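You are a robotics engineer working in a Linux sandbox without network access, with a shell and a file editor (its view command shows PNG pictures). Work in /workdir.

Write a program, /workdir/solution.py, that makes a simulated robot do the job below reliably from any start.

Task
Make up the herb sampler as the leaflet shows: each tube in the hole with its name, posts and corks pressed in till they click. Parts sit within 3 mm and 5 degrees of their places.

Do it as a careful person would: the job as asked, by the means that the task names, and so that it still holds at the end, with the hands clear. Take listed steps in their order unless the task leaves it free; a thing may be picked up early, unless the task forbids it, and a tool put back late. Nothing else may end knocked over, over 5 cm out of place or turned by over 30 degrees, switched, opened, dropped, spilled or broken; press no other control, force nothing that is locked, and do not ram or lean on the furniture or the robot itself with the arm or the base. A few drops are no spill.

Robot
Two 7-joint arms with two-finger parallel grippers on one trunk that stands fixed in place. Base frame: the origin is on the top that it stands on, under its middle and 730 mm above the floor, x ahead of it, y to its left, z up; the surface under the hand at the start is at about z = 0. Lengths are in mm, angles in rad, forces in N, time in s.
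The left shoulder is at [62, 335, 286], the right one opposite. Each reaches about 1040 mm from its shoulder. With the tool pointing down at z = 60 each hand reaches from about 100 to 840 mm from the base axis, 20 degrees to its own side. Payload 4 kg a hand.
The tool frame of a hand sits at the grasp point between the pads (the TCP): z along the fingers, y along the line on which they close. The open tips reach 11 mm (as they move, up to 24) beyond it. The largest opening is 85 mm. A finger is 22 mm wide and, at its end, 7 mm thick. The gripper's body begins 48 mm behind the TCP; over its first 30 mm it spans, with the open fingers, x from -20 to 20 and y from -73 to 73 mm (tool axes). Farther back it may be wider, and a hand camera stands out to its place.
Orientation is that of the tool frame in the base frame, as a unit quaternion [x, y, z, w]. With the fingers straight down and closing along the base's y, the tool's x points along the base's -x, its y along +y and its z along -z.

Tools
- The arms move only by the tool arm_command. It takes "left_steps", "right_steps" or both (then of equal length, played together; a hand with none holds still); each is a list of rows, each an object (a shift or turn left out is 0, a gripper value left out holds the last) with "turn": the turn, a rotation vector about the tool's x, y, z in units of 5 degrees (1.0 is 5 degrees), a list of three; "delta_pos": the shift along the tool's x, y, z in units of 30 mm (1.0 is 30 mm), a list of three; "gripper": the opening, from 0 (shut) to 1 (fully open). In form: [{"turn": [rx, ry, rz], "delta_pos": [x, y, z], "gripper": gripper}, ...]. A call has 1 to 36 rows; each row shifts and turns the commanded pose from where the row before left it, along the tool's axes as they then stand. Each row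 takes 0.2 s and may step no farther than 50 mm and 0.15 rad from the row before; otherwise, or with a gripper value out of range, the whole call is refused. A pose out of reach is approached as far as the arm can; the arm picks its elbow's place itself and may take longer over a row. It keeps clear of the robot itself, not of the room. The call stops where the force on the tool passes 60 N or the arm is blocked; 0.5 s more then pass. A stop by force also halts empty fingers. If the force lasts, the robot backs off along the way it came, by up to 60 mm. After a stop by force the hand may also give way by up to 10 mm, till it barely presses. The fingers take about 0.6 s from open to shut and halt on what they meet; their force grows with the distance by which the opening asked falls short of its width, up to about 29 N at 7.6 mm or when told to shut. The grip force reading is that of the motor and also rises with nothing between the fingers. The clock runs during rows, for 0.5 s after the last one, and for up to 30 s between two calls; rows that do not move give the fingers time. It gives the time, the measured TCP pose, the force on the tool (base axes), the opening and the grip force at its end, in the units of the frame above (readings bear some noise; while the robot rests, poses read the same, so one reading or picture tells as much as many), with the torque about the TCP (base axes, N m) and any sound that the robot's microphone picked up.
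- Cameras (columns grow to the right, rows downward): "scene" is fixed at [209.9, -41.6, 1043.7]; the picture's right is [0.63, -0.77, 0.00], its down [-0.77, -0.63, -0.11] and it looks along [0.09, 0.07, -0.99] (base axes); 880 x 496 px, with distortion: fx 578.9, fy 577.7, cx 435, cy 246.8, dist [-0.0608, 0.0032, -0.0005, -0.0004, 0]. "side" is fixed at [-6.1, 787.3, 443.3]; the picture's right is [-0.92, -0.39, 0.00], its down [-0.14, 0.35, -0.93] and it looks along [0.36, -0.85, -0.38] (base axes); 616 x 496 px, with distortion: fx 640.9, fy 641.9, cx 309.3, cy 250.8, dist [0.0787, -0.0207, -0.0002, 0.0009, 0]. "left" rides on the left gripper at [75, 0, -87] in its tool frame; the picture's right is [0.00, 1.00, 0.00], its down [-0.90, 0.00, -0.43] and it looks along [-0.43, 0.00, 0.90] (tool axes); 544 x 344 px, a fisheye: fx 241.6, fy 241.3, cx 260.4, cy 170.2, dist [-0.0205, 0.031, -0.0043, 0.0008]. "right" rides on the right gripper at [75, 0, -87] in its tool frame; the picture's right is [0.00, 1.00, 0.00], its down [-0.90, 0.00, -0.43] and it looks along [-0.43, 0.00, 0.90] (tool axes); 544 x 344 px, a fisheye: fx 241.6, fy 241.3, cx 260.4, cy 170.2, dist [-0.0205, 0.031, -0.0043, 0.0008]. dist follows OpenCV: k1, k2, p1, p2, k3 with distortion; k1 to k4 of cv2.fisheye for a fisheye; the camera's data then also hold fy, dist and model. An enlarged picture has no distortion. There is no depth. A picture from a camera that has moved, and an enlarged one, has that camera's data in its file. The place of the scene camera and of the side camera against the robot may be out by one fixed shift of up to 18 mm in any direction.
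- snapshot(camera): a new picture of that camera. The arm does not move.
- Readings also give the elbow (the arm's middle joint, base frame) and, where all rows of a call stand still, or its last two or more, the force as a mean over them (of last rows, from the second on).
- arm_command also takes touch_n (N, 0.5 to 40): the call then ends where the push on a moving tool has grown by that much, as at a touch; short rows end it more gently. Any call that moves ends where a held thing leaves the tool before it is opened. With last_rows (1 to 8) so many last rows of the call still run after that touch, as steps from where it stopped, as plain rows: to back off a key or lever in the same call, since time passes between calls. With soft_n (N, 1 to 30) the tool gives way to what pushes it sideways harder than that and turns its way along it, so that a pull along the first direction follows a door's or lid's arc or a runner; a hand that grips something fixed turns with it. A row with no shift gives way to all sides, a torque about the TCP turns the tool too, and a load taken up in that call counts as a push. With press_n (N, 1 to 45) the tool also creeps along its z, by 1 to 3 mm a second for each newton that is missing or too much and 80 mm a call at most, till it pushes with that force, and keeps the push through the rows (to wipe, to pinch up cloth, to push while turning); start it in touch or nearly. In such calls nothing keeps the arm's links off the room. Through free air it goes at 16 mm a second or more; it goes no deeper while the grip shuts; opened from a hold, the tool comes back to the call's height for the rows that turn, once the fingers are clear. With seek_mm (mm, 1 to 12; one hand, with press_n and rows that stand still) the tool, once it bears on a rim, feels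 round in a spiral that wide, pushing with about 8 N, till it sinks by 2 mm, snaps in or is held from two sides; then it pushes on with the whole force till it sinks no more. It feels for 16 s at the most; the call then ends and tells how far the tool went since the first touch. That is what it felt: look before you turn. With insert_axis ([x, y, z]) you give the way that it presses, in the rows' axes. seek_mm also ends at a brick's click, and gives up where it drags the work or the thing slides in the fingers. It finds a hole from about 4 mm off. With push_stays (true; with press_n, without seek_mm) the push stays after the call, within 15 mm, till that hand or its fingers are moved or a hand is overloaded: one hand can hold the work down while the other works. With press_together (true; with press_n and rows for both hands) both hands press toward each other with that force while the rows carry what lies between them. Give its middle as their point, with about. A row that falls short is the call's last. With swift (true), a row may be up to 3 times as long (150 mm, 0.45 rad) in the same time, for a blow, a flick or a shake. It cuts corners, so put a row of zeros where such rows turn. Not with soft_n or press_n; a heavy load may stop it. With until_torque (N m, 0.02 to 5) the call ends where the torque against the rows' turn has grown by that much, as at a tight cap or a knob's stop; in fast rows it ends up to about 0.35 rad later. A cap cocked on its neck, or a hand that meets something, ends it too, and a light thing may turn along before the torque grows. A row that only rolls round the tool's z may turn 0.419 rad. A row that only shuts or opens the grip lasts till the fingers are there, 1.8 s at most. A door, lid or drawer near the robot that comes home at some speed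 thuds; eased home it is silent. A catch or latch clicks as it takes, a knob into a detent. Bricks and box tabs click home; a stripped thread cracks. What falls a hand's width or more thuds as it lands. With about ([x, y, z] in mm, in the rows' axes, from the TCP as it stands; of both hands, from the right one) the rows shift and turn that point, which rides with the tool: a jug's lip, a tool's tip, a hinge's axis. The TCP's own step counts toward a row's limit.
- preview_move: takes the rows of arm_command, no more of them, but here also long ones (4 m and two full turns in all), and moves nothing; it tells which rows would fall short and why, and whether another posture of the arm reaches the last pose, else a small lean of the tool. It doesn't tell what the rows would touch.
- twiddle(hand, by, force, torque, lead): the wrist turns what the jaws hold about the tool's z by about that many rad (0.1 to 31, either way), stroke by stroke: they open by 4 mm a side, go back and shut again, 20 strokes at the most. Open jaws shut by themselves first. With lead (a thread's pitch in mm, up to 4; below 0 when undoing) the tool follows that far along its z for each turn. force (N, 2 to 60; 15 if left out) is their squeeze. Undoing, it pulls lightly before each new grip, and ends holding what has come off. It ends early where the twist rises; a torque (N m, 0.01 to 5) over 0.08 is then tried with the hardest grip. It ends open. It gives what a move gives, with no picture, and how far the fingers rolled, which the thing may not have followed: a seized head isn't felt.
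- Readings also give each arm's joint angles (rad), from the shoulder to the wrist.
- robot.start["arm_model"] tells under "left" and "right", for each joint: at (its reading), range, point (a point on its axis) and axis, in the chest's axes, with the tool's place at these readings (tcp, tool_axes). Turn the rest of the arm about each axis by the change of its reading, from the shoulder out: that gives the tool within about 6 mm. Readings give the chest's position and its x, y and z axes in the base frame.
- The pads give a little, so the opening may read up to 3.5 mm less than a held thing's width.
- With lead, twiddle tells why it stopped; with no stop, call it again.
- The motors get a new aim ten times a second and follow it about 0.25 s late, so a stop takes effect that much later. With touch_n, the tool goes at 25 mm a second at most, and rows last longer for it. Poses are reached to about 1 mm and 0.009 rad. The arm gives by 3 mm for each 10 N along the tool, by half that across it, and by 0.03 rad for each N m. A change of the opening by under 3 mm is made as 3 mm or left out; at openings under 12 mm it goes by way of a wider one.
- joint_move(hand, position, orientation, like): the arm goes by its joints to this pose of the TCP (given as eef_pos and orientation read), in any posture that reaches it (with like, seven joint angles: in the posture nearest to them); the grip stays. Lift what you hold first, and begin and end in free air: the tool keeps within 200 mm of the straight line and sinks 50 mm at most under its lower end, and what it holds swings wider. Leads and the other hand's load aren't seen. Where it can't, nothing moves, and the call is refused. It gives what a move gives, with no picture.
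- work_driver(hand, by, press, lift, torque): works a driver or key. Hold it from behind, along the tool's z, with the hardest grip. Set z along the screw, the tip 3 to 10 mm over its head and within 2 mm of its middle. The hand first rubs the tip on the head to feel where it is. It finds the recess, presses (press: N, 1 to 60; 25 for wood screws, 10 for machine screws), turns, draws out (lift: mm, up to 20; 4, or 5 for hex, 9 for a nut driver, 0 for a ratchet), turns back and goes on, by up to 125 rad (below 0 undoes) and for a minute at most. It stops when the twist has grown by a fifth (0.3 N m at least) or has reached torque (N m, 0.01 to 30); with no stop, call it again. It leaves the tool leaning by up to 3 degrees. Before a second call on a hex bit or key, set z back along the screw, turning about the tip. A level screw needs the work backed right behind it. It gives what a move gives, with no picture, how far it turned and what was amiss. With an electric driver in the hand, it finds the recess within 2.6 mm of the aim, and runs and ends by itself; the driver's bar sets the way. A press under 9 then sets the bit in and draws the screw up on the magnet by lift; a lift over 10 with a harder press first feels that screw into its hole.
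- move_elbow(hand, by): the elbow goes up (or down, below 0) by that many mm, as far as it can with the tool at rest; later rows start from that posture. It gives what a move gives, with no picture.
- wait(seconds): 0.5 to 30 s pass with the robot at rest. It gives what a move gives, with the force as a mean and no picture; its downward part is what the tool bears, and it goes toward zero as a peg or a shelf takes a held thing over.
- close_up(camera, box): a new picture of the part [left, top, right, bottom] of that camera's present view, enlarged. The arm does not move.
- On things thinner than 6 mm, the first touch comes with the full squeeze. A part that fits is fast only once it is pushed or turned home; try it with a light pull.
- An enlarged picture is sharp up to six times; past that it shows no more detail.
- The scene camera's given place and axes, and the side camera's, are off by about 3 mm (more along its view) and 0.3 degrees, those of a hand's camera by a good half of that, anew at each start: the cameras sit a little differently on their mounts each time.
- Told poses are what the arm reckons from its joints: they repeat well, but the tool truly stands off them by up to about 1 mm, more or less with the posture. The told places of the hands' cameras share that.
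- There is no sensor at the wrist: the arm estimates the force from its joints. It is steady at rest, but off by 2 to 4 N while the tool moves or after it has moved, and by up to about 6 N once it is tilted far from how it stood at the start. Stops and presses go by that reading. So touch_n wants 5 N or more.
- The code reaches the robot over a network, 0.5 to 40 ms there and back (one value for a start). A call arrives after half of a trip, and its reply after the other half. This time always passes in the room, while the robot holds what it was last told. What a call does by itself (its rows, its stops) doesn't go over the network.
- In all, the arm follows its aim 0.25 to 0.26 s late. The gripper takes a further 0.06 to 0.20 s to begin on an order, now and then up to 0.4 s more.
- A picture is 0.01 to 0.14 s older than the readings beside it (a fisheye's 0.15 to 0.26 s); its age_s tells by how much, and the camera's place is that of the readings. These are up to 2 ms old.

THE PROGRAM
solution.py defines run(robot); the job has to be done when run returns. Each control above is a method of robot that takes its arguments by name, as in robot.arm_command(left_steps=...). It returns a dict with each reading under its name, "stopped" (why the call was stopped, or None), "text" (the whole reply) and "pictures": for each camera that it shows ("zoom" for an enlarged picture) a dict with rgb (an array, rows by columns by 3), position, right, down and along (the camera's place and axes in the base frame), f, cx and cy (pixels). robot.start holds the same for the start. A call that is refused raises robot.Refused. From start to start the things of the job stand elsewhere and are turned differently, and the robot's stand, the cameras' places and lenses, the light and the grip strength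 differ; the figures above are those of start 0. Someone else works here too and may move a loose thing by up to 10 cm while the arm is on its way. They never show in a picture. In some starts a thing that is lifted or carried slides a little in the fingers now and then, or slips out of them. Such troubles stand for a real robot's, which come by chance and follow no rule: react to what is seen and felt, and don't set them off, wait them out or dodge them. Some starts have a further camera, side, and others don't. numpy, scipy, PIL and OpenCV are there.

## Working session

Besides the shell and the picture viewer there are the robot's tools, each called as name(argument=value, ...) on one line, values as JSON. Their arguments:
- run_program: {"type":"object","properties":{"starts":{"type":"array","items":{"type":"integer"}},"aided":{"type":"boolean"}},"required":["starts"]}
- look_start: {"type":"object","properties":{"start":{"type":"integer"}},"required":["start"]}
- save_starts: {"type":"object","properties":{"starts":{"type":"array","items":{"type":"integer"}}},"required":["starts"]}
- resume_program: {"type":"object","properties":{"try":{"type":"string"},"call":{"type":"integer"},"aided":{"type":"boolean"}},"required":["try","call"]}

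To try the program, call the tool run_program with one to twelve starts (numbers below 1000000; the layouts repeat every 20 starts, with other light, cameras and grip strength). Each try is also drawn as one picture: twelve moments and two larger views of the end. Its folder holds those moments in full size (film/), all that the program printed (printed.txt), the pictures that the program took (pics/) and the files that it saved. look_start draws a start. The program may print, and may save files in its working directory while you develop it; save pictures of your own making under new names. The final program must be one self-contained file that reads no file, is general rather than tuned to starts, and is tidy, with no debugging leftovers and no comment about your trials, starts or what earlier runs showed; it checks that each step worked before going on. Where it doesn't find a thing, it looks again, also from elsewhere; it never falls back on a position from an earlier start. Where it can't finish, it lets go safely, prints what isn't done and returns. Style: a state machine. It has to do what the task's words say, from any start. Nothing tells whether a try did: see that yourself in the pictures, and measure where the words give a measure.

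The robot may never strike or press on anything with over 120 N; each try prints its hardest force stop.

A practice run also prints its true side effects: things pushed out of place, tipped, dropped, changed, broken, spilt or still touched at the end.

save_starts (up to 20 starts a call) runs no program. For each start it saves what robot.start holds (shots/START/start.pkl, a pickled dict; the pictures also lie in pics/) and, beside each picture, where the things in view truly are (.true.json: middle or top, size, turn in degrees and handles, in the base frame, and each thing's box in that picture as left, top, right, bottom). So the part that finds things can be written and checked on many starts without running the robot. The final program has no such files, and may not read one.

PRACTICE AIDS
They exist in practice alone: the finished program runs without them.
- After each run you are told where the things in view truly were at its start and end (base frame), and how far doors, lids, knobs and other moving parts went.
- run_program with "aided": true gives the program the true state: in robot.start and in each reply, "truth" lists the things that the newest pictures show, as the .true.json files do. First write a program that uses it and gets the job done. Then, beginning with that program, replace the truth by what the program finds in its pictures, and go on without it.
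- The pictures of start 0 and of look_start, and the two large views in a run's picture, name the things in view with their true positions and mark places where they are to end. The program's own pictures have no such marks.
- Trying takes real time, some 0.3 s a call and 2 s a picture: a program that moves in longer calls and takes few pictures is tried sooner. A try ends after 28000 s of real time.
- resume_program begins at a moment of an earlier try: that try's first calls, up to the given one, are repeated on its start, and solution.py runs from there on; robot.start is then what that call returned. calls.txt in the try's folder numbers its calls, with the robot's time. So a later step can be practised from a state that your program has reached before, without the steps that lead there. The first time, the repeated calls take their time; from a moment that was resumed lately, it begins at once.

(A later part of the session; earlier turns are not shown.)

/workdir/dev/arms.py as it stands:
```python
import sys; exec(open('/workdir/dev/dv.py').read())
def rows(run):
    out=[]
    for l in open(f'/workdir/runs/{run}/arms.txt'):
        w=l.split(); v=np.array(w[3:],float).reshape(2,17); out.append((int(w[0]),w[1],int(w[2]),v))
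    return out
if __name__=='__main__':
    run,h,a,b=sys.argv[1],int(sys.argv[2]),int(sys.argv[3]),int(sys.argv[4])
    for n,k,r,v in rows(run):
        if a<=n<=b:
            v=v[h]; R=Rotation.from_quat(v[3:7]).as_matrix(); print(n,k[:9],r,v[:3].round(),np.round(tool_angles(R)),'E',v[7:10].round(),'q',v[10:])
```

```bash
cd /workdir && cat src/d_survey.py src/e_plan.py
```

```text
# ---------------------------------------------------------------- finding things

WORK_AREA = np.array([[90.0, -620.0], [620.0, 560.0]])
OVERVIEW_PIXEL = 0.5


def resting(shape, pitch, yaws=(0,)):
    """A thing at x = y = 0 as it rests on the board, in several headings."""
    return [Thing(shape, Pose((BOARD_TOP + shape.height(pitch)) * UP, leaning(yaw, pitch)),
                  top_known=shape is not POST) for yaw in yaws]


TEMPLATES = {
    BASE: [resting(BASE, 0, np.arange(-180, 0, 2.5))],
    RAIL: [resting(RAIL, 0, np.arange(-180, 0, 2.5))],
    TUBE: [resting(TUBE, 0), resting(TUBE, 90, range(0, 360, 6))],
    POST: [resting(POST, 90, np.arange(-180, 0, 7.5))],
    CORK: [resting(CORK, 0), resting(CORK, 180), resting(CORK, 90, range(0, 360, 15)),
           resting(CORK, 68, range(0, 360, 15))]}


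def overview(robot, lens):
    """Close-ups of the scene camera joined into one picture that looks straight down."""
    (low, high), eye = WORK_AREA, lens.pose.p
    size = ((high - low) / OVERVIEW_PIXEL).astype(int)
    whole = View({'rgb': np.zeros((size[1], size[0], 3), np.uint8), 'position': eye, 'right': X,
                  'down': -Y, 'along': -UP, 'f': eye[2] / OVERVIEW_PIXEL,
                  'cx': (eye[0] - low[0]) / OVERVIEW_PIXEL,
                  'cy': (high[1] - eye[1]) / OVERVIEW_PIXEL})
    corners = np.array(list(itertools.product(*WORK_AREA.T, [0])))
    grid = np.array(list(itertools.product(*np.linspace(low, high, 80).T, [0])))
    grid, tile = grid[lens.covers(grid)], lens.size / 4
    for cell in np.unique(lens.project(grid) // tile, axis=0):
        box = np.clip([cell * tile - [4, 3], (cell + 1) * tile + [4, 3]], 0, lens.size)
        part = View(robot.close_up(camera='scene', box=box.astype(int).ravel().tolist())
                    ['pictures']['zoom'])
        shared = grid[part.covers(grid)]
        gain = np.median((lens.colours(shared) + 1) / (part.colours(shared) + 1))
        warp = cv2.getPerspectiveTransform(*(view.project(corners).astype(np.float32)
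                                             for view in (part, whole)))
        cv2.warpPerspective(cv2.convertScaleAbs(part.rgb, alpha=gain), warp, tuple(size),
                            whole.rgb, borderMode=cv2.BORDER_TRANSPARENT)
    return whole.picture


def tints(colours):
    """Colours without their brightness."""
    logs = np.log(colours + 4)
    return logs - logs.mean(-1, keepdims=True)


def hue(colours):
    r, g, b = tints(np.median(colours, axis=0))
    return np.degrees(np.arctan2(np.sqrt(3) * (g - b), 2 * r - g - b))


class Palette:
    """How one camera sees the wood of the base and the labels of its holes."""

    def __init__(self, view, base):
        def patch(x, y):
            return view.colours(base.pose.world([(x + i, y + j, BASE.top)
                                                 for i in (-8, -4, 0, 4, 8) for j in (-2, 0, 2)]))
        self.wood = tints(np.median([patch(x, -LABEL_ROW) for x in TUBE_HOLES], axis=(0, 1)))
        self.labels = np.array([hue(patch(x, LABEL_ROW)) for x in TUBE_HOLES])

    def judged(self, view, thing):
        """The thing with the hue of its band, or with a lower score if it isn't of wood."""
        if thing.shape is TUBE:
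            band = view.colours(thing.pose.world(TUBE.colour_spots(thing.pose.local(view.pose.p))))
            return replace(thing, hues=abs(wrap(hue(band) - self.labels)))
        if isinstance(thing.shape, Plate):
            return thing
        rim = thing.outline(view.pose.p, 3)[0]
        off = norm(tints(view.colours(0.7 * rim + 0.3 * thing.pose.p)) - self.wood)
        return replace(thing, score=thing.score - max(np.percentile(off, 75) - 0.2, 0))


def explained(view, thing, others):
    """Whether a thing would lie in one of the others or behind it."""
    sight = thing.pose.p + np.outer(np.arange(0, 300, 1.5), unit(view.pose.p - thing.pose.p))
    *centres, radii = thing.balls().T
    return any(other.distance(sight).min() < 0 or
               (other.distance(np.transpose(centres)) < radii - 6).any()
               for other in others if norm(other.pose.p - sight).min() < other.shape.size + 60)


def candidates(view, room, templates, area, cell, count, others=()):
    """Things like the templates that may rest on the board or the table in an area."""
    found = []
    for group in templates:
        hits = (hit for hit in search(view, group, *area, cell, 0.3, 30 * count)
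                if not explained(view, hit, others))
        for hit in itertools.islice(hits, count):
            ray = hit.pose.p - view.pose.p
            lower = hit.at(hit.pose.moved(-BOARD_TOP * ray / ray[2]))
            guesses = ([hit] if room.inside(hit.pose.p) > -3 else []) + (
                [lower] if room.inside(lower.pose.p) < -5 else [])
            ways = freedoms([1.3 * cell * X, 1.3 * cell * Y], [min(4, 120 / hit.shape.size) * UP])
            found += [fit([view], guess, ways, 2.5 * cell) for guess in guesses]
    return found


def best_of(things):
    return max(things, key=lambda thing: thing.score, default=None)


def same_way_up(pose, earlier):
    """Both ends of a post look alike: keep the one that was its top."""
    return pose if pose.axis @ earlier.axis > 0 else pose @ Pose(R=leaning(0, 180))


def around(point, reach):
    return point[:2] + [[-reach], [reach]]


def find_board(lens, whole):
    """The board, with its height as the scene camera makes it out."""
    templates = [Thing(BOARD, Pose(BOARD.top * UP, leaning(yaw))) for yaw in range(50, 131, 2)]
    hits = search(lens, templates, *around(WORK_AREA.mean(0), 300), 4, 0.3, 3)
    board = best_of(fit([lens], hit, freedoms([8 * X, 8 * Y, 15 * UP], [UP]), 20) for hit in hits)
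    for reach in (8, 3) if board else ():
        board = fit([whole], board, freedoms(np.diag([0.4, 0.4, 1]) * reach, [0.3 * UP]), reach)
    return board


def find_leaflet(lens, board):
    templates = [Thing(LEAFLET, Pose(132 * UP, leaning(yaw, -62) @ leaning(90)))
                 for yaw in range(-24, 25, 2)]
    hits = search(lens, templates, *(board.pose.p[:2] + [[130, -400], [400, 400]]), 5, 0.2, 6)
    return best_of(fit([lens], hit, freedoms([5 * X, 5 * Y], [UP]), 10) for hit in hits)


def balls_of(things):
    return np.vstack([NO_BALLS] + [thing.balls() for thing in things])


def rack_seen(view, room, reach, others=(), change=Pose()):
    """The base as a picture shows it and the rail on it, if the rack stands about where it did
    before a change. Other things may hide a part of it."""
    parts = [thing.at(change @ thing.pose) for thing in room.rack()]
    ways = freedoms([0.5 * reach * X, 0.5 * reach * Y, 0.4 * UP], [0.2 * reach * UP])
    plates = [part for part in parts if part.shape in (BASE, RAIL)]
    fits = [fit([view], plate, ways, reach,
                balls_of([part for part in parts[1:] if part is not plate] + list(others)))
            for plate in plates]
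    scores = np.array([seen.score for seen in fits])
    weights = (scores >= min(scores.max(), 0.5)) * (scores + 0.01)
    offsets = [(*(seen.pose.p - plate.pose.p)[:2], wrap(azimuth(seen.pose.R[:, 0]) -
                                                        azimuth(plate.pose.R[:, 0])))
               for seen, plate in zip(fits, plates)]
    x, y, turn = np.average(offsets, axis=0, weights=weights)
    return Thing(BASE, parts[0].pose.moved([x, y, 0], np.radians(turn) * UP), scores.max())


def find_rack(view, room, reach):
    """The base, wherever within reach mm the rack now stands."""
    top = ([rail for rail in room.all(RAIL) if rail.done] + [room.base])[0].pose
    shape = BASE if top is room.base.pose else RAIL
    templates = [Thing(shape, top.moved(-top.p * [1, 1, 0], np.radians(turn) * UP))
                 for turn in np.arange(-reach / 3, reach / 3, 2.5)]
    changes = [hit.pose @ top.inverse()
               for hit in search(view, templates, *around(top.p, reach), 2.5, 0.25, 4)]
    return best_of(rack_seen(view, room, 5, change=change) for change in [Pose()] + changes)


# ---------------------------------------------------------------- planning grasps

@dataclass
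class Handling:
    """How a kind of part is gripped and put in."""
    width: float        # between the pads
    depth: float        # how far the fingertips go past the point that is gripped
    points: tuple       # the points along the part that may be gripped, the best first
    most_tilt: float    # of the tool, when it puts the part into its seat
    pitches: tuple      # how it may be put down on the way: upright or lying
    sink: float         # how far it goes into its seat
    slack: float        # how far short of its seat it may stop and still be in
    push: float         # N, on the way in
    outlook: tuple      # how far above and beside its seat it waits while the camera aims


HANDLING = {POST: Handling(18, 8, (6, 14, -4, -14), 56, (90, -90), 11, 4, 10, (75, 0)),
            RAIL: Handling(42, 4, (0, 21, -21, 42, -42), 20, (), 11, 2.8, 8, (40, 75)),
            TUBE: Handling(25, 12, (38, 47), 56, (0, 90, -90), 71.5, 4, 8, (95, 0)),
            CORK: Handling(28, 6, (5.3,), 20, (0, 90, -90), 12.5, 6, 8, (45, 0))}
TILTS = (0, 15, -15, 30, 38, 45, 52, -45)
WIDE_GAP, NARROW_GAP = 14.0, 7.0
HOVER = 60.0
DETOUR_COST = {None: 0, 0: 7, 90: 14, -90: 14}


@dataclass
class Grasp:
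    cost: float
    arm: Arm
    thing: Thing
    tool: Pose
    load: Thing
    opening: float

    def back(self, distance):
        return self.tool @ Pose(-distance * UP)


@dataclass
class Placing:
    cost: float
    target: Pose
    seat: int


def grip_on(thing, yaw, tilt, along):
    """The tool pose that grips a thing at a point along it, and the thing as it is then held."""
    shape, handling, axes = thing.shape, HANDLING[thing.shape], tool_axes(yaw, tilt)
    pitch = np.degrees(np.arctan2(thing.pose.axis @ heading(yaw), thing.pose.axis[2]))
    part = Pose(thing.pose.p, leaning(yaw, pitch if thing.top_known else pitch % 180))
    depth = 0.5 if shape is POST and abs(pitch) > 135 else handling.depth   # to lay it down flat
    tips = part.world(along * (X if shape is RAIL else UP)) + depth * axes[:, 2]
    ground = part.p[2] - shape.height(pitch)
    tips[2] = max(tips[2], ground + 2 + 11 * abs(np.sin(np.radians(tilt))))
    tool = Pose(tips - fingertip(handling.width) * axes[:, 2], axes)
    return tool, thing.at(tool.inverse() @ part)


def tilt_cost(tilt):
    return 0.6 * (tilt / 45) ** 2 + 1.0 * (tilt < -20)


class Planner:
    """Chooses grasps, and the places where they bring a part."""

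    def __init__(self, room):
        self.room = room

    def best_grasp(self, things, arms):
        """The grasp that brings one of the things into its seat, or nearer to that."""
        options = [(grasp.cost + DETOUR_COST[pitch], pitch, grasp)
                   for arm, thing in itertools.product(arms, things)
                   for grasp in self.grasps(arm, thing)
                   for pitch in self.ends(grasp.load, thing)]
        best, found = None, 0
        for cost, pitch, grasp in sorted(options, key=lambda option: option[0]):
            if found == 8 or best and cost >= best.cost:
                break
            placing = self.placing(grasp.arm, grasp.load, pitch, grasp.thing)
            if placing:
                found += 1
                if not best or cost + placing.cost < best.cost:
                    best = replace(grasp, cost=cost + placing.cost)
        return best

    def best_placing(self, arm, aside):
        """Where to bring the part that an arm holds; aside rules out its seats."""
        for pitch in self.ends(arm.load):
            placing = not (aside and pitch is None) and self.placing(arm, arm.load, pitch)
            if placing:
                return placing
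        return None

    def grasps(self, arm, thing):
        """For each way of holding a thing, the handiest grasp that is clear."""
        handling = HANDLING[thing.shape]
        lengthwise = thing.pose.R[:, 0] if thing.shape is RAIL else thing.pose.axis
        sides = ([range(0, 360, 15)] if abs(lengthwise[2]) > 0.97 else
                 [[azimuth(lengthwise)], [azimuth(lengthwise) + 180]])
        ways = itertools.product(sides, (0,) if thing.shape is RAIL else TILTS,
                                 enumerate(handling.points))
        for yaws, tilt, (rank, along) in ways:
            tools, loads = zip(*(grip_on(thing, yaw, tilt, along) for yaw in yaws))
            guess = 0 if thing.top_known else 3 * (heading(yaws[0]) @ thing.pose.axis < 0)
            for gap, extra in ((WIDE_GAP, 0), (NARROW_GAP, 2)):
                costs = arm.costs(tools, handling.width + gap, [thing], HOVER)
                costs += extra + guess + 0.3 * rank + tilt_cost(tilt) + 0.15 * arm.effort(tools)
                k = np.argmin(costs)
                if np.isfinite(costs[k]):
                    yield Grasp(costs[k], arm, thing, tools[k], loads[k], handling.width + gap)
                    break

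    def ends(self, load, thing=None):
        """How a held part can be put down: in a seat (None), or elsewhere at some pitch."""
        handling = HANDLING[load.shape]

        def tilt(pitch):
            return abs(tool_angles(leaning(0, pitch) @ load.pose.R.T)[1])
        seats = [None] if self.seats(load, thing) and tilt(0) < handling.most_tilt else []
        return seats + [pitch for pitch in handling.pitches if tilt(pitch) < 58]

    def seats(self, load, thing):
        return [number for number in self.room.free_seats(load.shape, thing)
                if load.shape is not TUBE or number == load.herb]

    def placing(self, arm, load, pitch, thing=None):
        """The handiest way to put a load into a seat, or down elsewhere at a pitch."""
        room, shape = self.room, load.shape
        skip = [thing]
        if pitch is None:
            targets = [(room.seat(shape, number) @ Pose(R=leaning(yaw)), number)
                       for number in self.seats(load, thing)
                       for yaw in range(0, 360, 180 if shape is RAIL else 15)]
        else:
            targets = [(Pose(spot + shape.height(pitch) * UP, leaning(yaw, pitch)), None)
                       for spot in self.free_spots(shape, thing) for yaw in range(0, 360, 30)]
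        if not targets:
            return None
        tools = [target @ load.pose.inverse() for target, _ in targets]
        costs = (arm.costs(tools, HANDLING[shape].width + WIDE_GAP, skip, lowest=-3) +
                 tilt_cost(tool_angles(tools[0].R)[1]) + 0.1 * arm.effort(tools))
        if pitch:
            again = [grip_on(replace(load, pose=target, top_known=True), azimuth(target.axis), 45,
                             HANDLING[shape].points[0])[0] for target, _ in targets]
            costs += np.min([other.costs(again, HANDLING[shape].width + WIDE_GAP, skip, HOVER)
                             for other in room.arms], axis=0).clip(0, 6)
        k = np.argmin(costs)
        return Placing(costs[k], *targets[k]) if np.isfinite(costs[k]) else None

    def free_spots(self, shape, thing):
        """A few places with room around them, those on the board first."""
        room = self.room
        spots = room.board.pose.world(list(itertools.product(
            range(-460, 181, 20), range(-160, 121, 20), [0])))
        inside = np.array([room.inside(spot) for spot in spots])
        spots[:, 2] = BOARD_TOP * (inside > 0)
        balls = np.c_[spots + 10 * UP, np.full(len(spots), shape.size)][:, None]
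        gaps = np.minimum(room.clearance(balls, [thing]), abs(inside) - shape.size + 25)
        chosen = []
        for k in np.argsort(-gaps - 12 * (inside > 0) + norm(spots - room.base.pose.p) / 50):
            if gaps[k] > 18 and all(norm(spots[k] - spot) > 50 for spot in chosen):
                chosen.append(spots[k])
        return chosen[:8]
```

```bash
cd /workdir && cat src/f_job.py; cat dev/debug.py
```

```text
# ---------------------------------------------------------------- the job

FOUND, CONFIRMED = 0.46, 0.43       # least scores of a part from afar and from close by
RACK_FOUND = 0.52
MOST_TROUBLES, MOST_ROUNDS = 30, 150
POKES = [0 * X] + [radius * heading(yaw) for radius, step in ((1.2, 90), (2.4, 45))
                   for yaw in range(0, 360, step)]


class Job:
    """The state machine. Each state is a method that returns the next state.

    set_up -> survey -> calibrate -> choose -> approach -> grasp -> carry -> insert -> press
    and back to choose, till nothing is left: -> finish. A part that needs another grasp goes
    carry -> set_down -> choose, one that is missing choose -> search, and any trouble
    recover -> survey.
    """

    def __init__(self, robot):
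        self.robot, self.room = robot, Room()
        self.room.arms = [Arm(robot, name, self.room) for name in ('left', 'right')]
        self.planner = Planner(self.room)
        self.arm = self.room.arms[0]
        self.scene_fix, self.palettes = Pose(), {}
        self.plan = self.placing = self.part = self.origin = None
        self.doubts = []        # things that were not there on a closer look
        self.lenience = 0.0     # how much lower a score will do, once the search has failed
        self.hint = None        # where a missing part is likely to be
        self.searched = self.inspected = self.grasped = False
        self.troubles = self.rounds = self.looks = self.misses = 0

    def run(self):
        state = self.set_up
        while state and self.troubles < MOST_TROUBLES + 3:
            try:
                state = state()
            except (Trouble, self.robot.Refused) as trouble:
                print(f'{state.__name__}: {trouble}')
                if isinstance(trouble, Dropped):
                    self.hint = trouble.thing.pose.p
                self.troubles += 1
                state = self.recover if self.troubles < MOST_TROUBLES else self.finish
        for shape, seats in SEATS.items():
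            left = len(seats) - sum(thing.done for thing in self.room.all(shape))
            if left:
                print(f'Not done: {left} of {len(seats)} {shape.name}s not in place.')

    # -- helpers

    def use(self, arm):
        """Go on with an arm while the other one stands aside."""
        if arm is not self.arm:
            self.arm.park()
        self.arm = arm
        return arm

    def park_both(self):
        for arm in sorted(self.room.arms, key=lambda arm: arm is not self.arm):
            arm.park()

    def scene_pictures(self):
        self.park_both()
        picture = self.robot.snapshot(camera='scene')['pictures']['scene']
        return picture, overview(self.robot, View(picture))

    def missing(self, shape):
        held = sum(arm.load is not None and arm.load.shape is shape for arm in self.room.arms)
        return len(SEATS[shape]) - len(self.room.all(shape)) - held

    def due(self):
        """The parts whose turn it is."""
        for shape in SEATS:
            things = [thing for thing in self.room.all(shape)
                      if not thing.done and self.room.free_seats(shape, thing)]
            if things or shape in (POST, RAIL) and self.missing(shape):
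                return things
        return []

    def take_stock(self, view, camera, area, lying_tubes):
        """Add the missing parts that a picture shows in an area."""
        room, found = self.room, []
        for shape in (RAIL, TUBE, POST, CORK):
            if self.missing(shape):
                others = [thing for thing in room.things if (shape, thing.shape) != (TUBE, CUP)]
                templates = TEMPLATES[shape][:None if lying_tubes or shape is not TUBE else 1]
                for thing in candidates(view, room, templates, area, max(1.2, shape.size / 55),
                                        self.missing(shape) + 5, others):
                    thing = self.palettes[camera].judged(view, thing)
                    thing.score -= 0.25 * sum(doubt.shape is shape and
                                              norm(doubt.pose.p - thing.pose.p) < 12
                                              for doubt in self.doubts)
                    found.append(thing)
            if shape is not POST:
                for thing in sorted(found, key=lambda thing: -thing.score):
                    others = [other for other in room.things
                              if (thing.shape, other.shape) != (TUBE, CUP)]
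                    if (thing.score > FOUND - self.lenience + 0.2 * (shape is RAIL) and self.missing(thing.shape)
                            and not explained(view, thing, others)):
                        room.things.append(thing)
                found = []

    def name_tubes(self):
        """Pair the tubes that aren't in place with the labels of their colours."""
        placed = {tube.seat for tube in self.room.all(TUBE) if tube.done}
        herbs = [number for number in range(len(TUBE_HOLES)) if number not in placed]
        tubes = [tube for tube in self.room.all(TUBE) + [self.arm.load]
                 if tube and tube.shape is TUBE and not tube.done]
        if tubes:
            for i, j in zip(*linear_sum_assignment([tube.hues[herbs] ** 2 for tube in tubes])):
                tubes[i].herb = herbs[j]

    def recognise(self, view, thing):
        """The part that a close look shows at or near where a thing was thought to be."""
        shape = thing.shape
        turn = min(4, 150 / shape.size)
        ways = freedoms([2.5 * X, 2.5 * Y, 0.4 * UP], [turn * UP])
        guesses = [fit([view], thing, ways, 6)]
        if thing.seat is None and (shape is CORK or guesses[0].score < 0.6):
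            others = [other for other in self.room.things
                      if other is not thing and other.shape is not CUP]
            guesses += candidates(view, self.room, TEMPLATES[shape], around(thing.pose.p, 22),
                                  max(0.8, shape.size / 80), 2, others)
        ways = freedoms([X, Y, 0.4 * UP], [0.5 * turn * UP])
        return best_of(self.palettes[self.arm.name].judged(view, fit([view], guess, ways, 2))
                       for guess in guesses)

    def held(self):
        return self.arm.load.at(self.arm.pose @ self.arm.load.pose)

    def measure_load(self):
        """See how the part sits in the fingers: it may have slid down or swung round."""
        arm = self.arm
        view = arm.look([self.held(), self.held().at(self.held().pose.moved(-20 * UP))], 12)
        held, (x, y, z) = self.held(), arm.pose.R.T
        turn = min(3, 120 / held.shape.size)

        def tried(pose, size):
            ways = freedoms([size * x, 0.4 * y, size * z], [size * turn * y, 0.3 * x, 0.3 * z])
            return fit([view], held.at(pose), ways, 3 * size)
        stayed = tried(held.pose, 1)
        poses = [held.pose.moved(-slide * UP) for slide in (0, 7, 14, 21, 28)]
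        if stayed.score < CONFIRMED:
            poses += [pose.moved(0, np.radians(k * turn) * y)
                      for pose in poses[:3] for k in (-12, -6, 6, 12)]
        slid = best_of(tried(pose, 2.5) for pose in poses)
        seen = tried(slid.pose, 1) if slid.score > stayed.score + 0.04 else stayed
        if seen.score > 0.35:
            arm.load = seen.at(arm.pose.inverse() @ seen.pose)

    def aim(self):
        """Where the held part has to go, as the camera of its hand sees the rack."""
        room, held, number = self.room, self.held(), self.placing.seat
        base = rack_seen(self.arm.look(room.rack(), 8), room, 5, [held])
        if base.score < RACK_FOUND:
            raise Trouble('the rack is not where it was')
        turn = base.pose.R @ room.base.pose.R.T
        room.move_rack(base.pose)
        place = room.seat(held.shape, number).p
        if held.shape is CORK:
            place = self.tube_mouth(number) + (CORK.top - HANDLING[CORK].sink + 0.5) * UP
        return Pose(place, turn @ self.placing.target.R)

    def tube_mouth(self, number):
        """A tube has some play in the rack: see where its mouth is."""
        tube = next(tube for tube in self.room.all(TUBE) if tube.seat == number)
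        hiding = balls_of([self.held()] + [part for part in self.room.rack()[1:] if part is not tube])
        view = self.arm.look([Thing(CORK, tube.pose.moved(z * UP)) for z in (28, 48)], 8)
        swings = [np.r_[v, np.cross(UP, v) / TUBE.top] for v in (X, Y)]
        seen = fit([view], tube, np.vstack([freedoms([0.5 * X, 0.5 * Y, 0.4 * UP]), swings]), 4, hiding)
        if seen.score < 0.3:
            raise Trouble('the tube for the cork is not in sight')
        return seen.pose.world(TUBE.top * UP)

    def check_seat(self, shape, number):
        """Bring what is believed of a seat into line with a close look at it."""
        room, arm = self.room, self.arm
        part = next((thing for thing in room.all(shape) if thing.seat == number), None)
        if not (shape in (RAIL, TUBE) if part else
                self.missing(shape) and number in room.free_seats(shape)):
            return
        seated = Thing(shape, room.seat(shape, number), seat=number)
        view = arm.look([seated], 16)
        hiding = balls_of(thing for thing in room.rack() if thing is not part and
                          (thing.shape is not TUBE or thing.seat != number or shape is RAIL))
        turn = min(1.5, 100 / shape.size)
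        ways = freedoms([1.2 * X, 1.2 * Y, 2 * UP], [turn * X, turn * Y])
        home, *high = (fit([view], seated.at(seated.pose.moved(lift * UP)), ways, 5, hiding)
                       for lift in (0, 6, 12))
        seen = self.palettes[arm.name].judged(view, best_of(
            [replace(home, score=home.score + 0.03)] + high))
        if part:
            room.things.remove(part)
        if seen.score > CONFIRMED - 0.1 * bool(part):
            sits = seen.pose.p[2] - seated.pose.p[2] < 3
            herb = shape is TUBE and (part.herb if part else np.argmin(seen.hues))
            room.things.append(replace(seen, pose=seated.pose if sits else seen.pose, herb=herb,
                                       done=sits and (shape is RAIL or shape is TUBE and herb == number)))

    def let_go(self, pose, seat=None, done=False):
        """Open the hand, note where the part now is, and rise clear of it."""
        arm = self.arm
        self.part, arm.load = replace(arm.load, pose=pose, seat=seat, done=done), None
        self.room.things.append(self.part)
        arm.grip(HANDLING[self.part.shape].width + WIDE_GAP)
        arm.rise(50)
        self.part.done |= seat is not None and self.heard_click()

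    def heard_click(self):
        clicked, self.room.clicked = self.room.clicked, False
        return clicked

    # -- states

    def set_up(self):
        """Find the board with its cups and rings, the leaflet and the base."""
        room, pictures = self.room, self.scene_pictures()
        board = find_board(*map(View, pictures))
        if not board or board.score < FOUND:
            raise Trouble('the board is not in sight')
        self.scene_fix = Pose((BOARD.top - board.pose.p[2]) * UP)
        lens, whole = (View(picture, self.scene_fix) for picture in pictures)
        room.board = board = board.at(self.scene_fix @ board.pose)
        base = best_of(candidates(whole, room, TEMPLATES[BASE], WORK_AREA, 2.5, 3))
        leaflet = find_leaflet(lens, board)
        if not base or base.score < RACK_FOUND:
            raise Trouble('the base is not in sight')
        room.base = max((base, base.at(base.pose @ Pose(R=leaning(180)))),
                        key=lambda turned: np.ptp(Palette(whole, turned).labels))
        room.things = [room.base] + [leaflet] * bool(leaflet) + [
            Thing(shape, board.pose @ Pose([*place, BOARD.top + shape.top]))
            for shape, places in ((CUP, CUP_PLACES), (RING, RING_PLACES)) for place in places]
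        self.palettes['scene'] = Palette(whole, room.base)
        self.take_stock(whole, 'scene', WORK_AREA, False)
        return self.calibrate

    def survey(self):
        """Find the rack and the loose parts anew."""
        room = self.room
        whole = View(self.scene_pictures()[1], self.scene_fix)
        base = find_rack(whole, room, 130)
        if base.score > RACK_FOUND:
            room.move_rack(base.pose)
        before = [thing for thing in room.things if thing.shape in SEATS and thing.seat is None]
        room.things = [thing for thing in room.things if thing not in before]
        self.take_stock(whole, 'scene', WORK_AREA, True)
        for new, old in itertools.product(room.all(POST), before):
            if old.shape is POST and new.seat is None and norm(new.pose.p - old.pose.p) < 20:
                new.pose, new.top_known = same_way_up(new.pose, old.pose), old.top_known
        self.searched = self.inspected = False
        return self.calibrate

    def calibrate(self):
        """Learn from views of the base how each hand's camera sits, and from the board how far
        the scene camera is out."""
        room = self.room
        for arm in [arm for arm in room.arms if arm.name not in self.palettes]:
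            self.use(arm)
            arm.mount_error, tools, sightings = Pose(), [], []
            for yaw in (0, np.copysign(90, arm.rest[1]), 180):
                arm.travel(Pose(room.base.pose.p + [30, 0, 160], tool_axes(yaw)), FULL_OPENING)
                view = arm.look([room.base], 30)
                base = find_rack(view, room, 36)
                base = fit([view], base, freedoms(4 * np.eye(3), 0.3 * np.eye(3)), 8)
                if base.score < 0.6:
                    raise Trouble('the base is not where it was')
                tools.append(arm.pose)
                sightings.append(base.pose)
            arm.mount_error = mount_error(tools, sightings)
            bases = [tool @ arm.mount_error @ tool.inverse() @ seen
                     for tool, seen in zip(tools, sightings)]
            if max(norm(base.p - bases[-1].p) for base in bases) > 2.5:
                raise Trouble('the base moved while it was measured')
            view, board = arm.look(), room.board
            for reach in (24, 5):
                board = fit([view], board, freedoms([reach / 2 * X, reach / 2 * Y], [0.3 * UP]), reach)
            shift = Pose(board.pose.p - room.board.pose.p)
            self.scene_fix, room.board = shift @ self.scene_fix, board
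            for thing in room.things:
                thing.pose = shift @ thing.pose
            room.move_rack(Pose([*bases[-1].p[:2], room.base.pose.p[2]],
                                leaning(azimuth(bases[-1].R[:, 0]))))
            self.palettes[arm.name] = Palette(arm.look([room.base]), room.base)
        return self.choose

    def choose(self):
        """Pick the next part, the hand and the grasp."""
        room = self.room
        self.name_tubes()
        self.rounds += 1
        if self.rounds > MOST_ROUNDS:
            return self.finish
        if self.arm.load:
< truncated lines 295-308 >
...ST, CORK) and self.part.seat is not None and (
                    self.part.pose.axis[2] > 0):
                return self.press
        in_the_way = [cork for cork in room.all(CORK) if cork.seat is None and cork not in due
                      and any(thing.distance(cork.pose.p) < 70 for thing in due)]
        self.plan = (self.planner.best_grasp(due, room.arms) or
                     self.planner.best_grasp(in_the_way, room.arms))
        if not self.plan:
            raise Trouble(f'there is no way to grasp a {due[0].shape.name}')
        self.looks = self.misses = 0
        return self.approach

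    def inspect(self):
        """See from the side whether the parts in the rack sit right, and whether a missing one
        has come to lie in its seat."""
        room, arm = self.room, self.arm
        if self.grasped:
            tools = [Pose(room.base.pose.world(80 * UP), room.base.pose.R @ tool_axes(yaw, -15)) @
                     Pose([25, 0, -135]) for yaw in (90, -90)]
            arm.travel(tools[np.argmin(arm.costs(tools, FULL_OPENING))], FULL_OPENING)
            base = rack_seen(arm.look(room.rack()), room, 5)
            if base.score < RACK_FOUND:
                raise Trouble('the rack is not where it was')
            room.move_rack(base.pose)
            for shape, seats in SEATS.items():
                for number in range(len(seats)):
                    self.check_seat(shape, number)
        self.inspected = True
        return self.choose

    def search(self):
        """Look for missing parts with the hands' cameras, the likeliest places first."""
        room = self.room
        if self.hint is None:
            self.hint = room.board.pose.world([260 if self.missing(TUBE) else -260, 0, 0])
        middles = room.board.pose.world(list(itertools.product((-400, -140, 120, 380), (70, -130), [0])))
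        for middle in sorted([self.hint, *middles], key=lambda p: norm((p - self.hint)[:2])):
            arm = self.use(min(room.arms, key=lambda arm: norm(arm.rest - middle)))
            tool = arm.pick_yaw(np.r_[middle[:2], 300])
            arm.travel(tool @ Pose(-25 * X), FULL_OPENING)
            frame = Thing(Plate('area', (260, 260, 40)), Pose([*middle[:2], 20]))
            self.take_stock(arm.look([frame]), arm.name, around(middle, 135), True)
            if not any(map(self.missing, SEATS)):
                break
        self.hint, self.searched = None, True
        return self.choose

    def approach(self):
        """Hover over the part, measure it, and plan the grasp again."""
        arm, thing = self.use(self.plan.arm), self.plan.thing
        arm.travel(self.plan.back(HOVER), self.plan.opening)
        view = arm.look([thing], 28)
        seen = self.recognise(view, thing)
        if seen.score < CONFIRMED - self.lenience:
            self.doubts.append(thing)
            self.hint, thing.seat = thing.pose.p, None
            raise Trouble(f'the {thing.shape.name} is not where it was')
        thing.pose = same_way_up(seen.pose, thing.pose) if thing.shape is POST else seen.pose
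        thing.hues = seen.hues
        self.name_tubes()
        self.plan = self.planner.best_grasp([thing], self.room.arms)
        if not self.plan:
            return self.choose
        self.looks += 1
        gap, angle = self.plan.arm.pose.apart(self.plan.back(HOVER))
        return self.grasp if self.looks > 2 or gap < 40 and angle < 35 else self.approach

    def grasp(self):
        """Go in along the fingers, shut them and lift the part."""
        plan = self.plan
        arm, handling = self.use(plan.arm), HANDLING[plan.thing.shape]
        self.grasped, self.inspected, self.room.clicked = True, False, False
        arm.travel(plan.back(HOVER), plan.opening)
        arm.move(plan.back(32))
        if arm.feel(plan.tool, 10, 4) and norm(arm.pose.p - plan.tool.p) > 2.5:
            arm.shunned.append(plan.tool)
            arm.move(plan.back(HOVER))
            raise Trouble(f'the fingers met something on the way to the {plan.thing.shape.name}')
        tool = arm.pose
        arm.grip(0)
        if not -4.5 < arm.opening - handling.width < 3:
            arm.grip(plan.opening)
            arm.move(plan.back(HOVER))
            raise Trouble(f'the fingers did not get hold of the {plan.thing.shape.name}')
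        place = tool.local(plan.thing.pose.p) * [1, 0, 1]
        arm.load = replace(plan.load, pose=Pose(place, plan.load.pose.R), seat=None)
        arm.load_width = arm.opening
        self.room.things.remove(plan.thing)
        self.origin = self.held().pose
        arm.rise(45)
        if plan.thing.shape is POST and plan.thing.seat is not None and rack_seen(
                arm.look(self.room.rack()), self.room, 5, [self.held()]).score < 0.3:
            arm.feel(tool, 8, 2)
            self.let_go(self.room.seat(POST, plan.thing.seat), plan.thing.seat, True)
            raise Trouble('the post is fast after all: the base came up with it')
        return self.carry

    def carry(self):
        """Bring the part to above where it goes, and see how it sits in the fingers."""
        arm = self.arm
        self.placing = (self.planner.best_placing(arm, self.misses > 3) or
                        Placing(0, self.origin, None))
        tool = self.placing.target @ arm.load.pose.inverse()
        above, beside = (40, 0) if self.placing.seat is None else HANDLING[arm.load.shape].outlook
        arm.travel(tool.moved(above * UP + np.copysign(beside, tool.R[0, 1]) * tool.R[:, 1]))
        before = arm.load.pose
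        self.measure_load()
        if max(before.apart(arm.load.pose)) > 6:
            return self.choose
        return self.set_down if self.placing.seat is None else self.insert

    def set_down(self):
        """Put the part on a free spot, to take it anew."""
        arm = self.arm
        tool = self.placing.target @ arm.load.pose.inverse()
        arm.move(tool.moved(12 * UP))
        arm.feel(tool.moved(-0.5 * UP), 7, 1.5)
        self.let_go(self.placing.target)
        return self.choose

    def insert(self):
        """Lower the part into its seat; where it lands on the rim, try a little to the side."""
        arm, shape, number = self.arm, self.arm.load.shape, self.placing.seat
        handling = HANDLING[shape]
        home = self.aim() @ arm.load.pose.inverse()
        arm.move(home.moved((handling.sink + 18) * UP))
        for offset in POKES[:1 + 4 * self.misses]:
            aimed = home.moved(offset)
            for height in (9, 3):
                arm.move(aimed.moved((handling.sink + height) * UP))
            short = arm.push(aimed, handling.push)
            if self.room.clicked or -4 < short < handling.slack:
                self.let_go(self.room.seat(shape, number), number, shape in (RAIL, TUBE))
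                return self.choose
            arm.move(aimed.moved((handling.sink + 9) * UP))
            if short < 0:
                break
        self.misses += 1
        return self.choose

    def press(self):
        """Press a post or a cork with the shut fingers till it clicks. A post that won't click
        stands upside down."""
        arm, part = self.arm, self.part
        place = part.pose.p + (part.shape.top + fingertip(0)) * UP
        tool = arm.pick_yaw(place + 20 * UP).moved(-20 * UP)
        arm.travel(tool.moved(25 * UP), 0)
        for force in (24,) if part.shape is POST else (26, 36):
            arm.move(tool.moved(8 * UP))
            there = arm.push(tool, force) > -5
            if self.room.clicked or not there:
                break
        arm.rise(40)
        if there and self.heard_click():
            part.done = True
        elif there and part.shape is POST:
            part.pose, part.top_known = part.pose @ Pose(R=leaning(0, 180)), True
        else:
            self.room.things.remove(part)
            raise Trouble(f'the {part.shape.name} did not click')
        return self.choose

    def recover(self):
        """Get clear of everything and look again."""
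        arm = self.arm
        if not arm.load:
            arm.grip(min(arm.opening + WIDE_GAP, FULL_OPENING))
        if arm.pose.p[2] < 200:
            arm.rise(60)
        return self.survey if self.room.base else self.set_up

    def finish(self):
        """Put back what a hand still holds, and take the hands away."""
        arm = self.arm
        if arm.load:
            if self.troubles <= MOST_TROUBLES:
                arm.travel((self.origin @ arm.load.pose.inverse()).moved(45 * UP))
            arm.feel(arm.pose.moved(-arm.pose.p[2] * UP), 8, 3)
            self.let_go(self.held().pose)
        self.park_both()
        return None


def run(robot):
    Job(robot).run()


# ======== development only
import time as _time, traceback as _tb, pickle as _pk
import builtins as _b
def print(*a):
    with open('log.txt','a') as f: _b.print(*a,file=f)
    if a and isinstance(a[0],str) and not a[0].startswith((' ','END')) and not a[0][0].isdigit(): _b.print(_N[0],' '.join(map(str,a))[:90])
np.set_printoptions(precision=2,suppress=True,linewidth=200)
def _d(t):
    if t is None: return 'None'
    a=t.pose.axis; return '%s %s tilt %.1f az %.0f sc %.2f'%(t.shape.name,t.pose.p.round(1),np.degrees(np.arccos(np.clip(a[2],-1,1))),azimuth(a if isinstance(t.shape,Turned) else t.pose.R[:,0]),t.score)
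def _p(p): return '%s (%.0f,%.0f)'%(p.p.round(1),*tool_angles(p.R))
_N=[0]; _T=[0.]; _K=[0]
class _Spy:
    def __init__(s,r): s._r=r; s.start=r.start; s.Refused=r.Refused
    def __getattr__(s,n):
        f=getattr(s._r,n)
        def g(**k):
            _N[0]+=1
            try: r=f(**k)
            except s._r.Refused as e: print('      refused',n,str(e)[:150]); raise
            _T[0]=r.get('t',_T[0])
            if n in('joint_move',): print('      ',n)
            if r.get('stopped') and 'as much as was asked' not in r['stopped']: print('      STOP',r['stopped'][:200])
            for l in r.get('text','').splitlines():
                if n not in('preview_move','snapshot','close_up') and not l.startswith(('t:','stopped','left_','right_','chest','left joints','right joints','hardest press','stops so far')) and not(n=='move_elbow' and 'out of reach' in l) and not l.startswith(('zzz',)): print('      ',l[:90])
            if 'left_elbow' in r:
                with open('arms.txt','a') as fh: _b.print(_N[0],n,len(k.get('left_steps',k.get('right_steps',[]))),*[x for h in('left','right') for q in('_eef_pos','_orientation','_elbow','_joint angles') for x in r[h+q]],file=fh)
            if 'touch_n' in k: print('       F',r['left_ft_force' if 'left_steps' in k else 'right_ft_force'])
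            return r
        return g
def _shot(view,things,tag):
    im=np.ascontiguousarray(view.rgb[:,:,::-1]).copy()
    for t in things:
        P,T,w=t.outline(view.pose.p,max(1.5,t.shape.size/30)); ok=view.shows(P)
        for u in view.project(P[ok]): cv2.circle(im,(int(u[0]*16),int(u[1]*16)),14,(255,0,0),-1,cv2.LINE_AA,4)
    _K[0]+=1; cv2.putText(im,'%d %s %s'%(_N[0],tag,' '.join('%.2f'%t.score for t in things[:3])),(4,18),0,.6,(0,255,0),2)
    cv2.imwrite('v%03d_%s.jpg'%(_K[0],tag),im)
def _ser(t): return t and dict(shape=t.shape.name,p=t.pose.p,R=t.pose.R,score=t.score,hues=t.hues,herb=t.herb,top_known=t.top_known,seat=t.seat,done=t.done)
def _dump(job,view,tag,**k):
    pal={n:(p.wood,p.labels) for n,p in job.palettes.items()}
    pic=dict(view.picture); pic['rgb']=cv2.imencode('.png',view.rgb)[1]
    _pk.dump(dict(picture=pic,pose=(view.pose.p,view.pose.R),blockers=view.blockers,things=[_ser(t) for t in job.room.things],board=_ser(job.room.board),pal=pal,arm=job.arm.name,tool=(job.arm.pose.p,job.arm.pose.R),call=_N[0],**k),open('d%03d_%s.pkl'%(_K[0],tag),'wb'))
def _wrap(cls,name,after=None,before=None):
    f=getattr(cls,name)
    def g(self,*a,**k):
        if before: before(self,*a,**k)
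        r=f(self,*a,**k)
        if after: after(self,r,*a,**k)
        return r
    g.__name__=name; setattr(cls,name,g)
for _n in 'set_up survey calibrate choose search approach grasp carry set_down insert press inspect recover finish'.split():
    if hasattr(Job,_n): _wrap(Job,_n,before=lambda s,n=_n:print('%d t%.0f c%.0f %s'%(_N[0],_T[0],_time.process_time(),n.upper())))
_V=[None]
_wrap(Arm,'look',after=lambda s,r,*a,**k:_V.__setitem__(0,r))
_wrap(Job,'take_stock',after=lambda s,r,v,*a:([print('   ',_d(t),'' if t.hues is None else t.hues.round()) for t in s.room.things if t.shape in SEATS and t.seat is None],_shot(v,[t for t in s.room.things],'stock'),_dump(s,v,'stock',args=a)))
_wrap(Job,'calibrate',after=lambda s,r:print('    fix',s.scene_fix.p,[a.mount_error.p for a in s.room.arms],_d(s.room.base),_d(s.room.board)))
_wrap(Planner,'best_grasp',after=lambda s,r,*a:print('    plan',r and '%.1f %s %s open %.0f %s herb %s'%(r.cost,r.arm.name,_p(r.tool),r.opening,_d(r.thing),r.thing.herb)))
_wrap(Planner,'best_placing',after=lambda s,r,a,*_:print('    placing',r and '%.1f seat %s %s'%(r.cost,r.seat,_p(r.target@a.load.pose.inverse()))))
_wrap(Job,'recognise',after=lambda s,r,v,t:(print('    seen',_d(r),'moved',(r.pose.p-t.pose.p).round(1),'' if r.hues is None else r.hues.round()),_shot(v,[r],'seen'),_dump(s,v,'seen',index=s.room.things.index(t),result=_ser(r))))
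_L=[None]
_wrap(Job,'measure_load',before=lambda s:_L.__setitem__(0,s.arm.load),after=lambda s,r:(print('    load w%.1f'%s.arm.opening,(s.arm.load.pose.p-_L[0].pose.p).round(2),np.degrees(rotation_vector(s.arm.load.pose.R@_L[0].pose.R.T)).round(1),'sc %.2f'%s.arm.load.score,'KEPT' if s.arm.load is _L[0] else ''),_shot(_V[0],[s.held()],'load'),_dump(s,_V[0],'load',before=_ser(_L[0]),result=_ser(s.arm.load))))
_rs=rack_seen
def rack_seen(view,room,reach,others=(),change=Pose()):
    r=_rs(view,room,reach,others,change)
    if others: print('    rack',(r.pose.p-room.base.pose.p).round(2),'%.2f deg sc %.2f'%(r.pose.apart(room.base.pose)[1],r.score)); _shot(view,[r],'rack')
    return r
_fit=fit; _F=[None]
def fit(*a,**k): _F[0]=_fit(*a,**k); return _F[0]
_wrap(Job,'tube_mouth',after=lambda s,r,n:(print('    mouth',(r-s.room.seat(TUBE,n).world(TUBE.top*UP)).round(2),'sc %.2f'%_F[0].score),_shot(_V[0],[_F[0]],'mouth'),_dump(s,_V[0],'mouth',result=_ser(_F[0]),held=_ser(s.held()))))
_B=[None]
_wrap(Arm,'feel',before=lambda s,g,*a:_B.__setitem__(0,s.pose.p-g.p),after=lambda s,r,g,f,st:print('    feel %dN from %s to %s %s'%(f,_B[0].round(2),(s.pose.p-g.p).round(2),'TOUCH' if r else '')))
def _seat(s,r,sh,n):
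    if not _F[0]: return
    t=next((t for t in s.room.all(sh) if t.seat==n),None)
    print('    seat',n,sh.name,t and ('%.2f'%t.score,t.done,t.herb,(t.pose.p-s.room.seat(sh,n).p).round(1))); _shot(_V[0],[t or _F[0]],'seat'); _dump(s,_V[0],'seat',result=_ser(t),shape=sh.name,number=n)
_wrap(Job,'check_seat',before=lambda s,*a:_F.__setitem__(0,None),after=_seat)
MOST_TROUBLES=7
def run(robot):
    try: Job(_Spy(robot)).run()
    except Exception as e: print(' '+_tb.format_exc()); print('CRASH',repr(e)[:100])
    print('END calls',_N[0],'t',_T[0])
```

```bash
cd /workdir && sed -n 290,312p src/f_job.py; ls runs | tail -5; python3 dev/arms.py 028_start108 0 540 556; grep -n "^5[3-6][0-9] " -A6 runs/028_start108/log.txt | head -90; grep -n "seat [0-9]" runs/028_start108/log.txt | grep -v placing
```

```text
        self.name_tubes()
        self.rounds += 1
        if self.rounds > MOST_ROUNDS:
            return self.finish
        if self.arm.load:
            return self.carry
        due, missing = self.due(), any(map(self.missing, SEATS))
        new_stage = not due or self.part and self.part.shape is not due[0].shape
        if not self.inspected and (new_stage or missing and not self.searched):
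            return self.inspect
        if missing and not self.searched:
            return self.search
        if not due and missing and self.lenience < 0.1:
            self.lenience, self.doubts = self.lenience + 0.05, []
            return self.survey
        if not due:
            return self.finish
        for self.part in due:
            if self.part.shape in (POST, CORK) and self.part.seat is not None and (
                    self.part.pose.axis[2] > 0):
                return self.press
        in_the_way = [cork for cork in room.all(CORK) if cork.seat is None and cork not in due
                      and any(thing.distance(cork.pose.p) < 70 for thing in due)]
027_start105
027_start106
027_start107
027_start108
028_start108
540 move_elbo 0 [382. 458. 300.] [-210.   -0.] E [118. 314. 702.] q [ 0.4   0.13  0.89  1.78 -0.1   1.28  1.04]
541 arm_comma 3 [382. 458. 300.] [-210.   -0.] E [118. 314. 702.] q [ 0.4   0.13  0.89  1.78 -0.1   1.28  1.04]
542 arm_comma 1 [382. 458. 300.] [-210.   -0.] E [118. 314. 702.] q [ 0.4   0.13  0.89  1.78 -0.1   1.28  1.04]
543 arm_comma 1 [382. 458. 300.] [-210.   -0.] E [118. 314. 702.] q [ 0.4   0.13  0.89  1.78 -0.1   1.28  1.04]
544 arm_comma 17 [382. 458. 301.] [-210.   -0.] E [118. 314. 702.] q [ 0.4   0.13  0.89  1.78 -0.1   1.28  1.04]
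545 arm_comma 1 [382. 458. 300.] [-210.   -0.] E [118. 314. 702.] q [ 0.4   0.13  0.89  1.78 -0.1   1.28  1.04]
546 arm_comma 1 [382. 458. 300.] [-210.   -0.] E [118. 314. 702.] q [ 0.4   0.13  0.89  1.78 -0.1   1.28  1.04]
548 arm_comma 3 [382. 458. 301.] [-210.   -0.] E [118. 314. 702.] q [ 0.4   0.13  0.89  1.78 -0.1   1.28  1.04]
549 arm_comma 16 [382. 458. 300.] [-210.   -0.] E [118. 314. 702.] q [ 0.4   0.13  0.89  1.78 -0.1   1.28  1.04]
551 arm_comma 14 [ 407. -110.  300.] [-180.   45.] E [ 99. 153. 666.] q [ 1.39  0.44  0.15  1.62  0.84  1.   -1.71]
552 arm_comma 1 [ 407. -111.  329.] [-180.   45.] E [ 98. 164. 671.] q [ 1.38  0.41  0.14  1.56  0.81  1.06 -1.64]
553 joint_mov 0 [ 408. -112.  330.] [-180.   45.] E [112. 168. 670.] q [ 1.29  0.42  0.01  1.55  0.86  1.09 -1.67]
554 arm_comma 1 [ 408. -112.  330.] [-180.   45.] E [112. 167. 670.] q [ 1.29  0.42  0.01  1.55  0.86  1.09 -1.67]
556 arm_comma 34 [381. 461. 330.] [15.  0.] E [103. 330. 704.] q [ 0.16  0.09  0.61  1.7  -0.05  1.37 -2.94]
281:538 t660 c41 CHOOSE
282:538 t660 c41 PRESS
283-       heard: snap
284-       F [-1.3, -1.5, 22.0]
285-    feel 26N from [ 0.06 -0.03 23.21] to [ 0.16  1.97 12.81] 
286:546 t670 c41 CHOOSE
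287-    plan 17.2 left [ 450.1 -111.3   26.6] (-180,45) open 42 cork [ 462.6 -111.3   13. ] tilt 180.0 az -0 sc 0.53 herb None
288:546 t670 c42 APPROACH
289-       joint_move
290-approach: the left arm did not get to [ 408. -111.   69.]
291:553 t683 c42 RECOVER
292:554 t684 c42 SURVEY
293-    cork [ 462.6 -111.4   13. ] tilt 180.0 az 0 sc 0.53 
294-570 t692 c47 CALIBRATE
295-    fix [ 5.77 -5.87 -7.35] [array([-1.75,  1.27, -0.26]), array([1.57, 1.07, 0.57])] base [221.8  89.8  21. ] tilt 0.0 az -90 sc 0.88 board [281.2  90.2   5. ] tilt 0.0 az 90 sc 0.66
296-570 t692 c47 CHOOSE
297-    plan 17.8 left [ 450.5 -108.1   26.6] (-15,-45) open 42 cork [ 462.6 -111.4   13. ] tilt 180.0 az 0 sc 0.53 herb None
298-570 t692 c48 APPROACH
111:    seat 0 rail ('0.92', True, False, array([0., 0., 0.]))
196:    seat 0 rail ('0.81', True, False, array([0., 0., 0.]))
197:    seat 0 tube ('0.71', True, 0, array([0., 0., 0.]))
198:    seat 1 tube ('0.76', True, 1, array([0., 0., 0.]))
199:    seat 2 tube ('0.67', True, 2, array([0., 0., 0.]))
200:    seat 3 tube ('0.66', True, 3, array([0., 0., 0.]))
201:    seat 4 tube ('0.75', True, 4, array([0., 0., 0.]))
348:    seat 0 rail ('0.78', True, False, array([0., 0., 0.]))
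349:    seat 0 tube ('0.64', True, 0, array([0., 0., 0.]))
350:    seat 1 tube ('0.73', True, 1, array([0., 0., 0.]))
351:    seat 2 tube ('0.64', True, 2, array([0., 0., 0.]))
352:    seat 3 tube ('0.61', True, 3, array([0., 0., 0.]))
353:    seat 4 tube ('0.70', True, 4, array([0., 0., 0.]))
```

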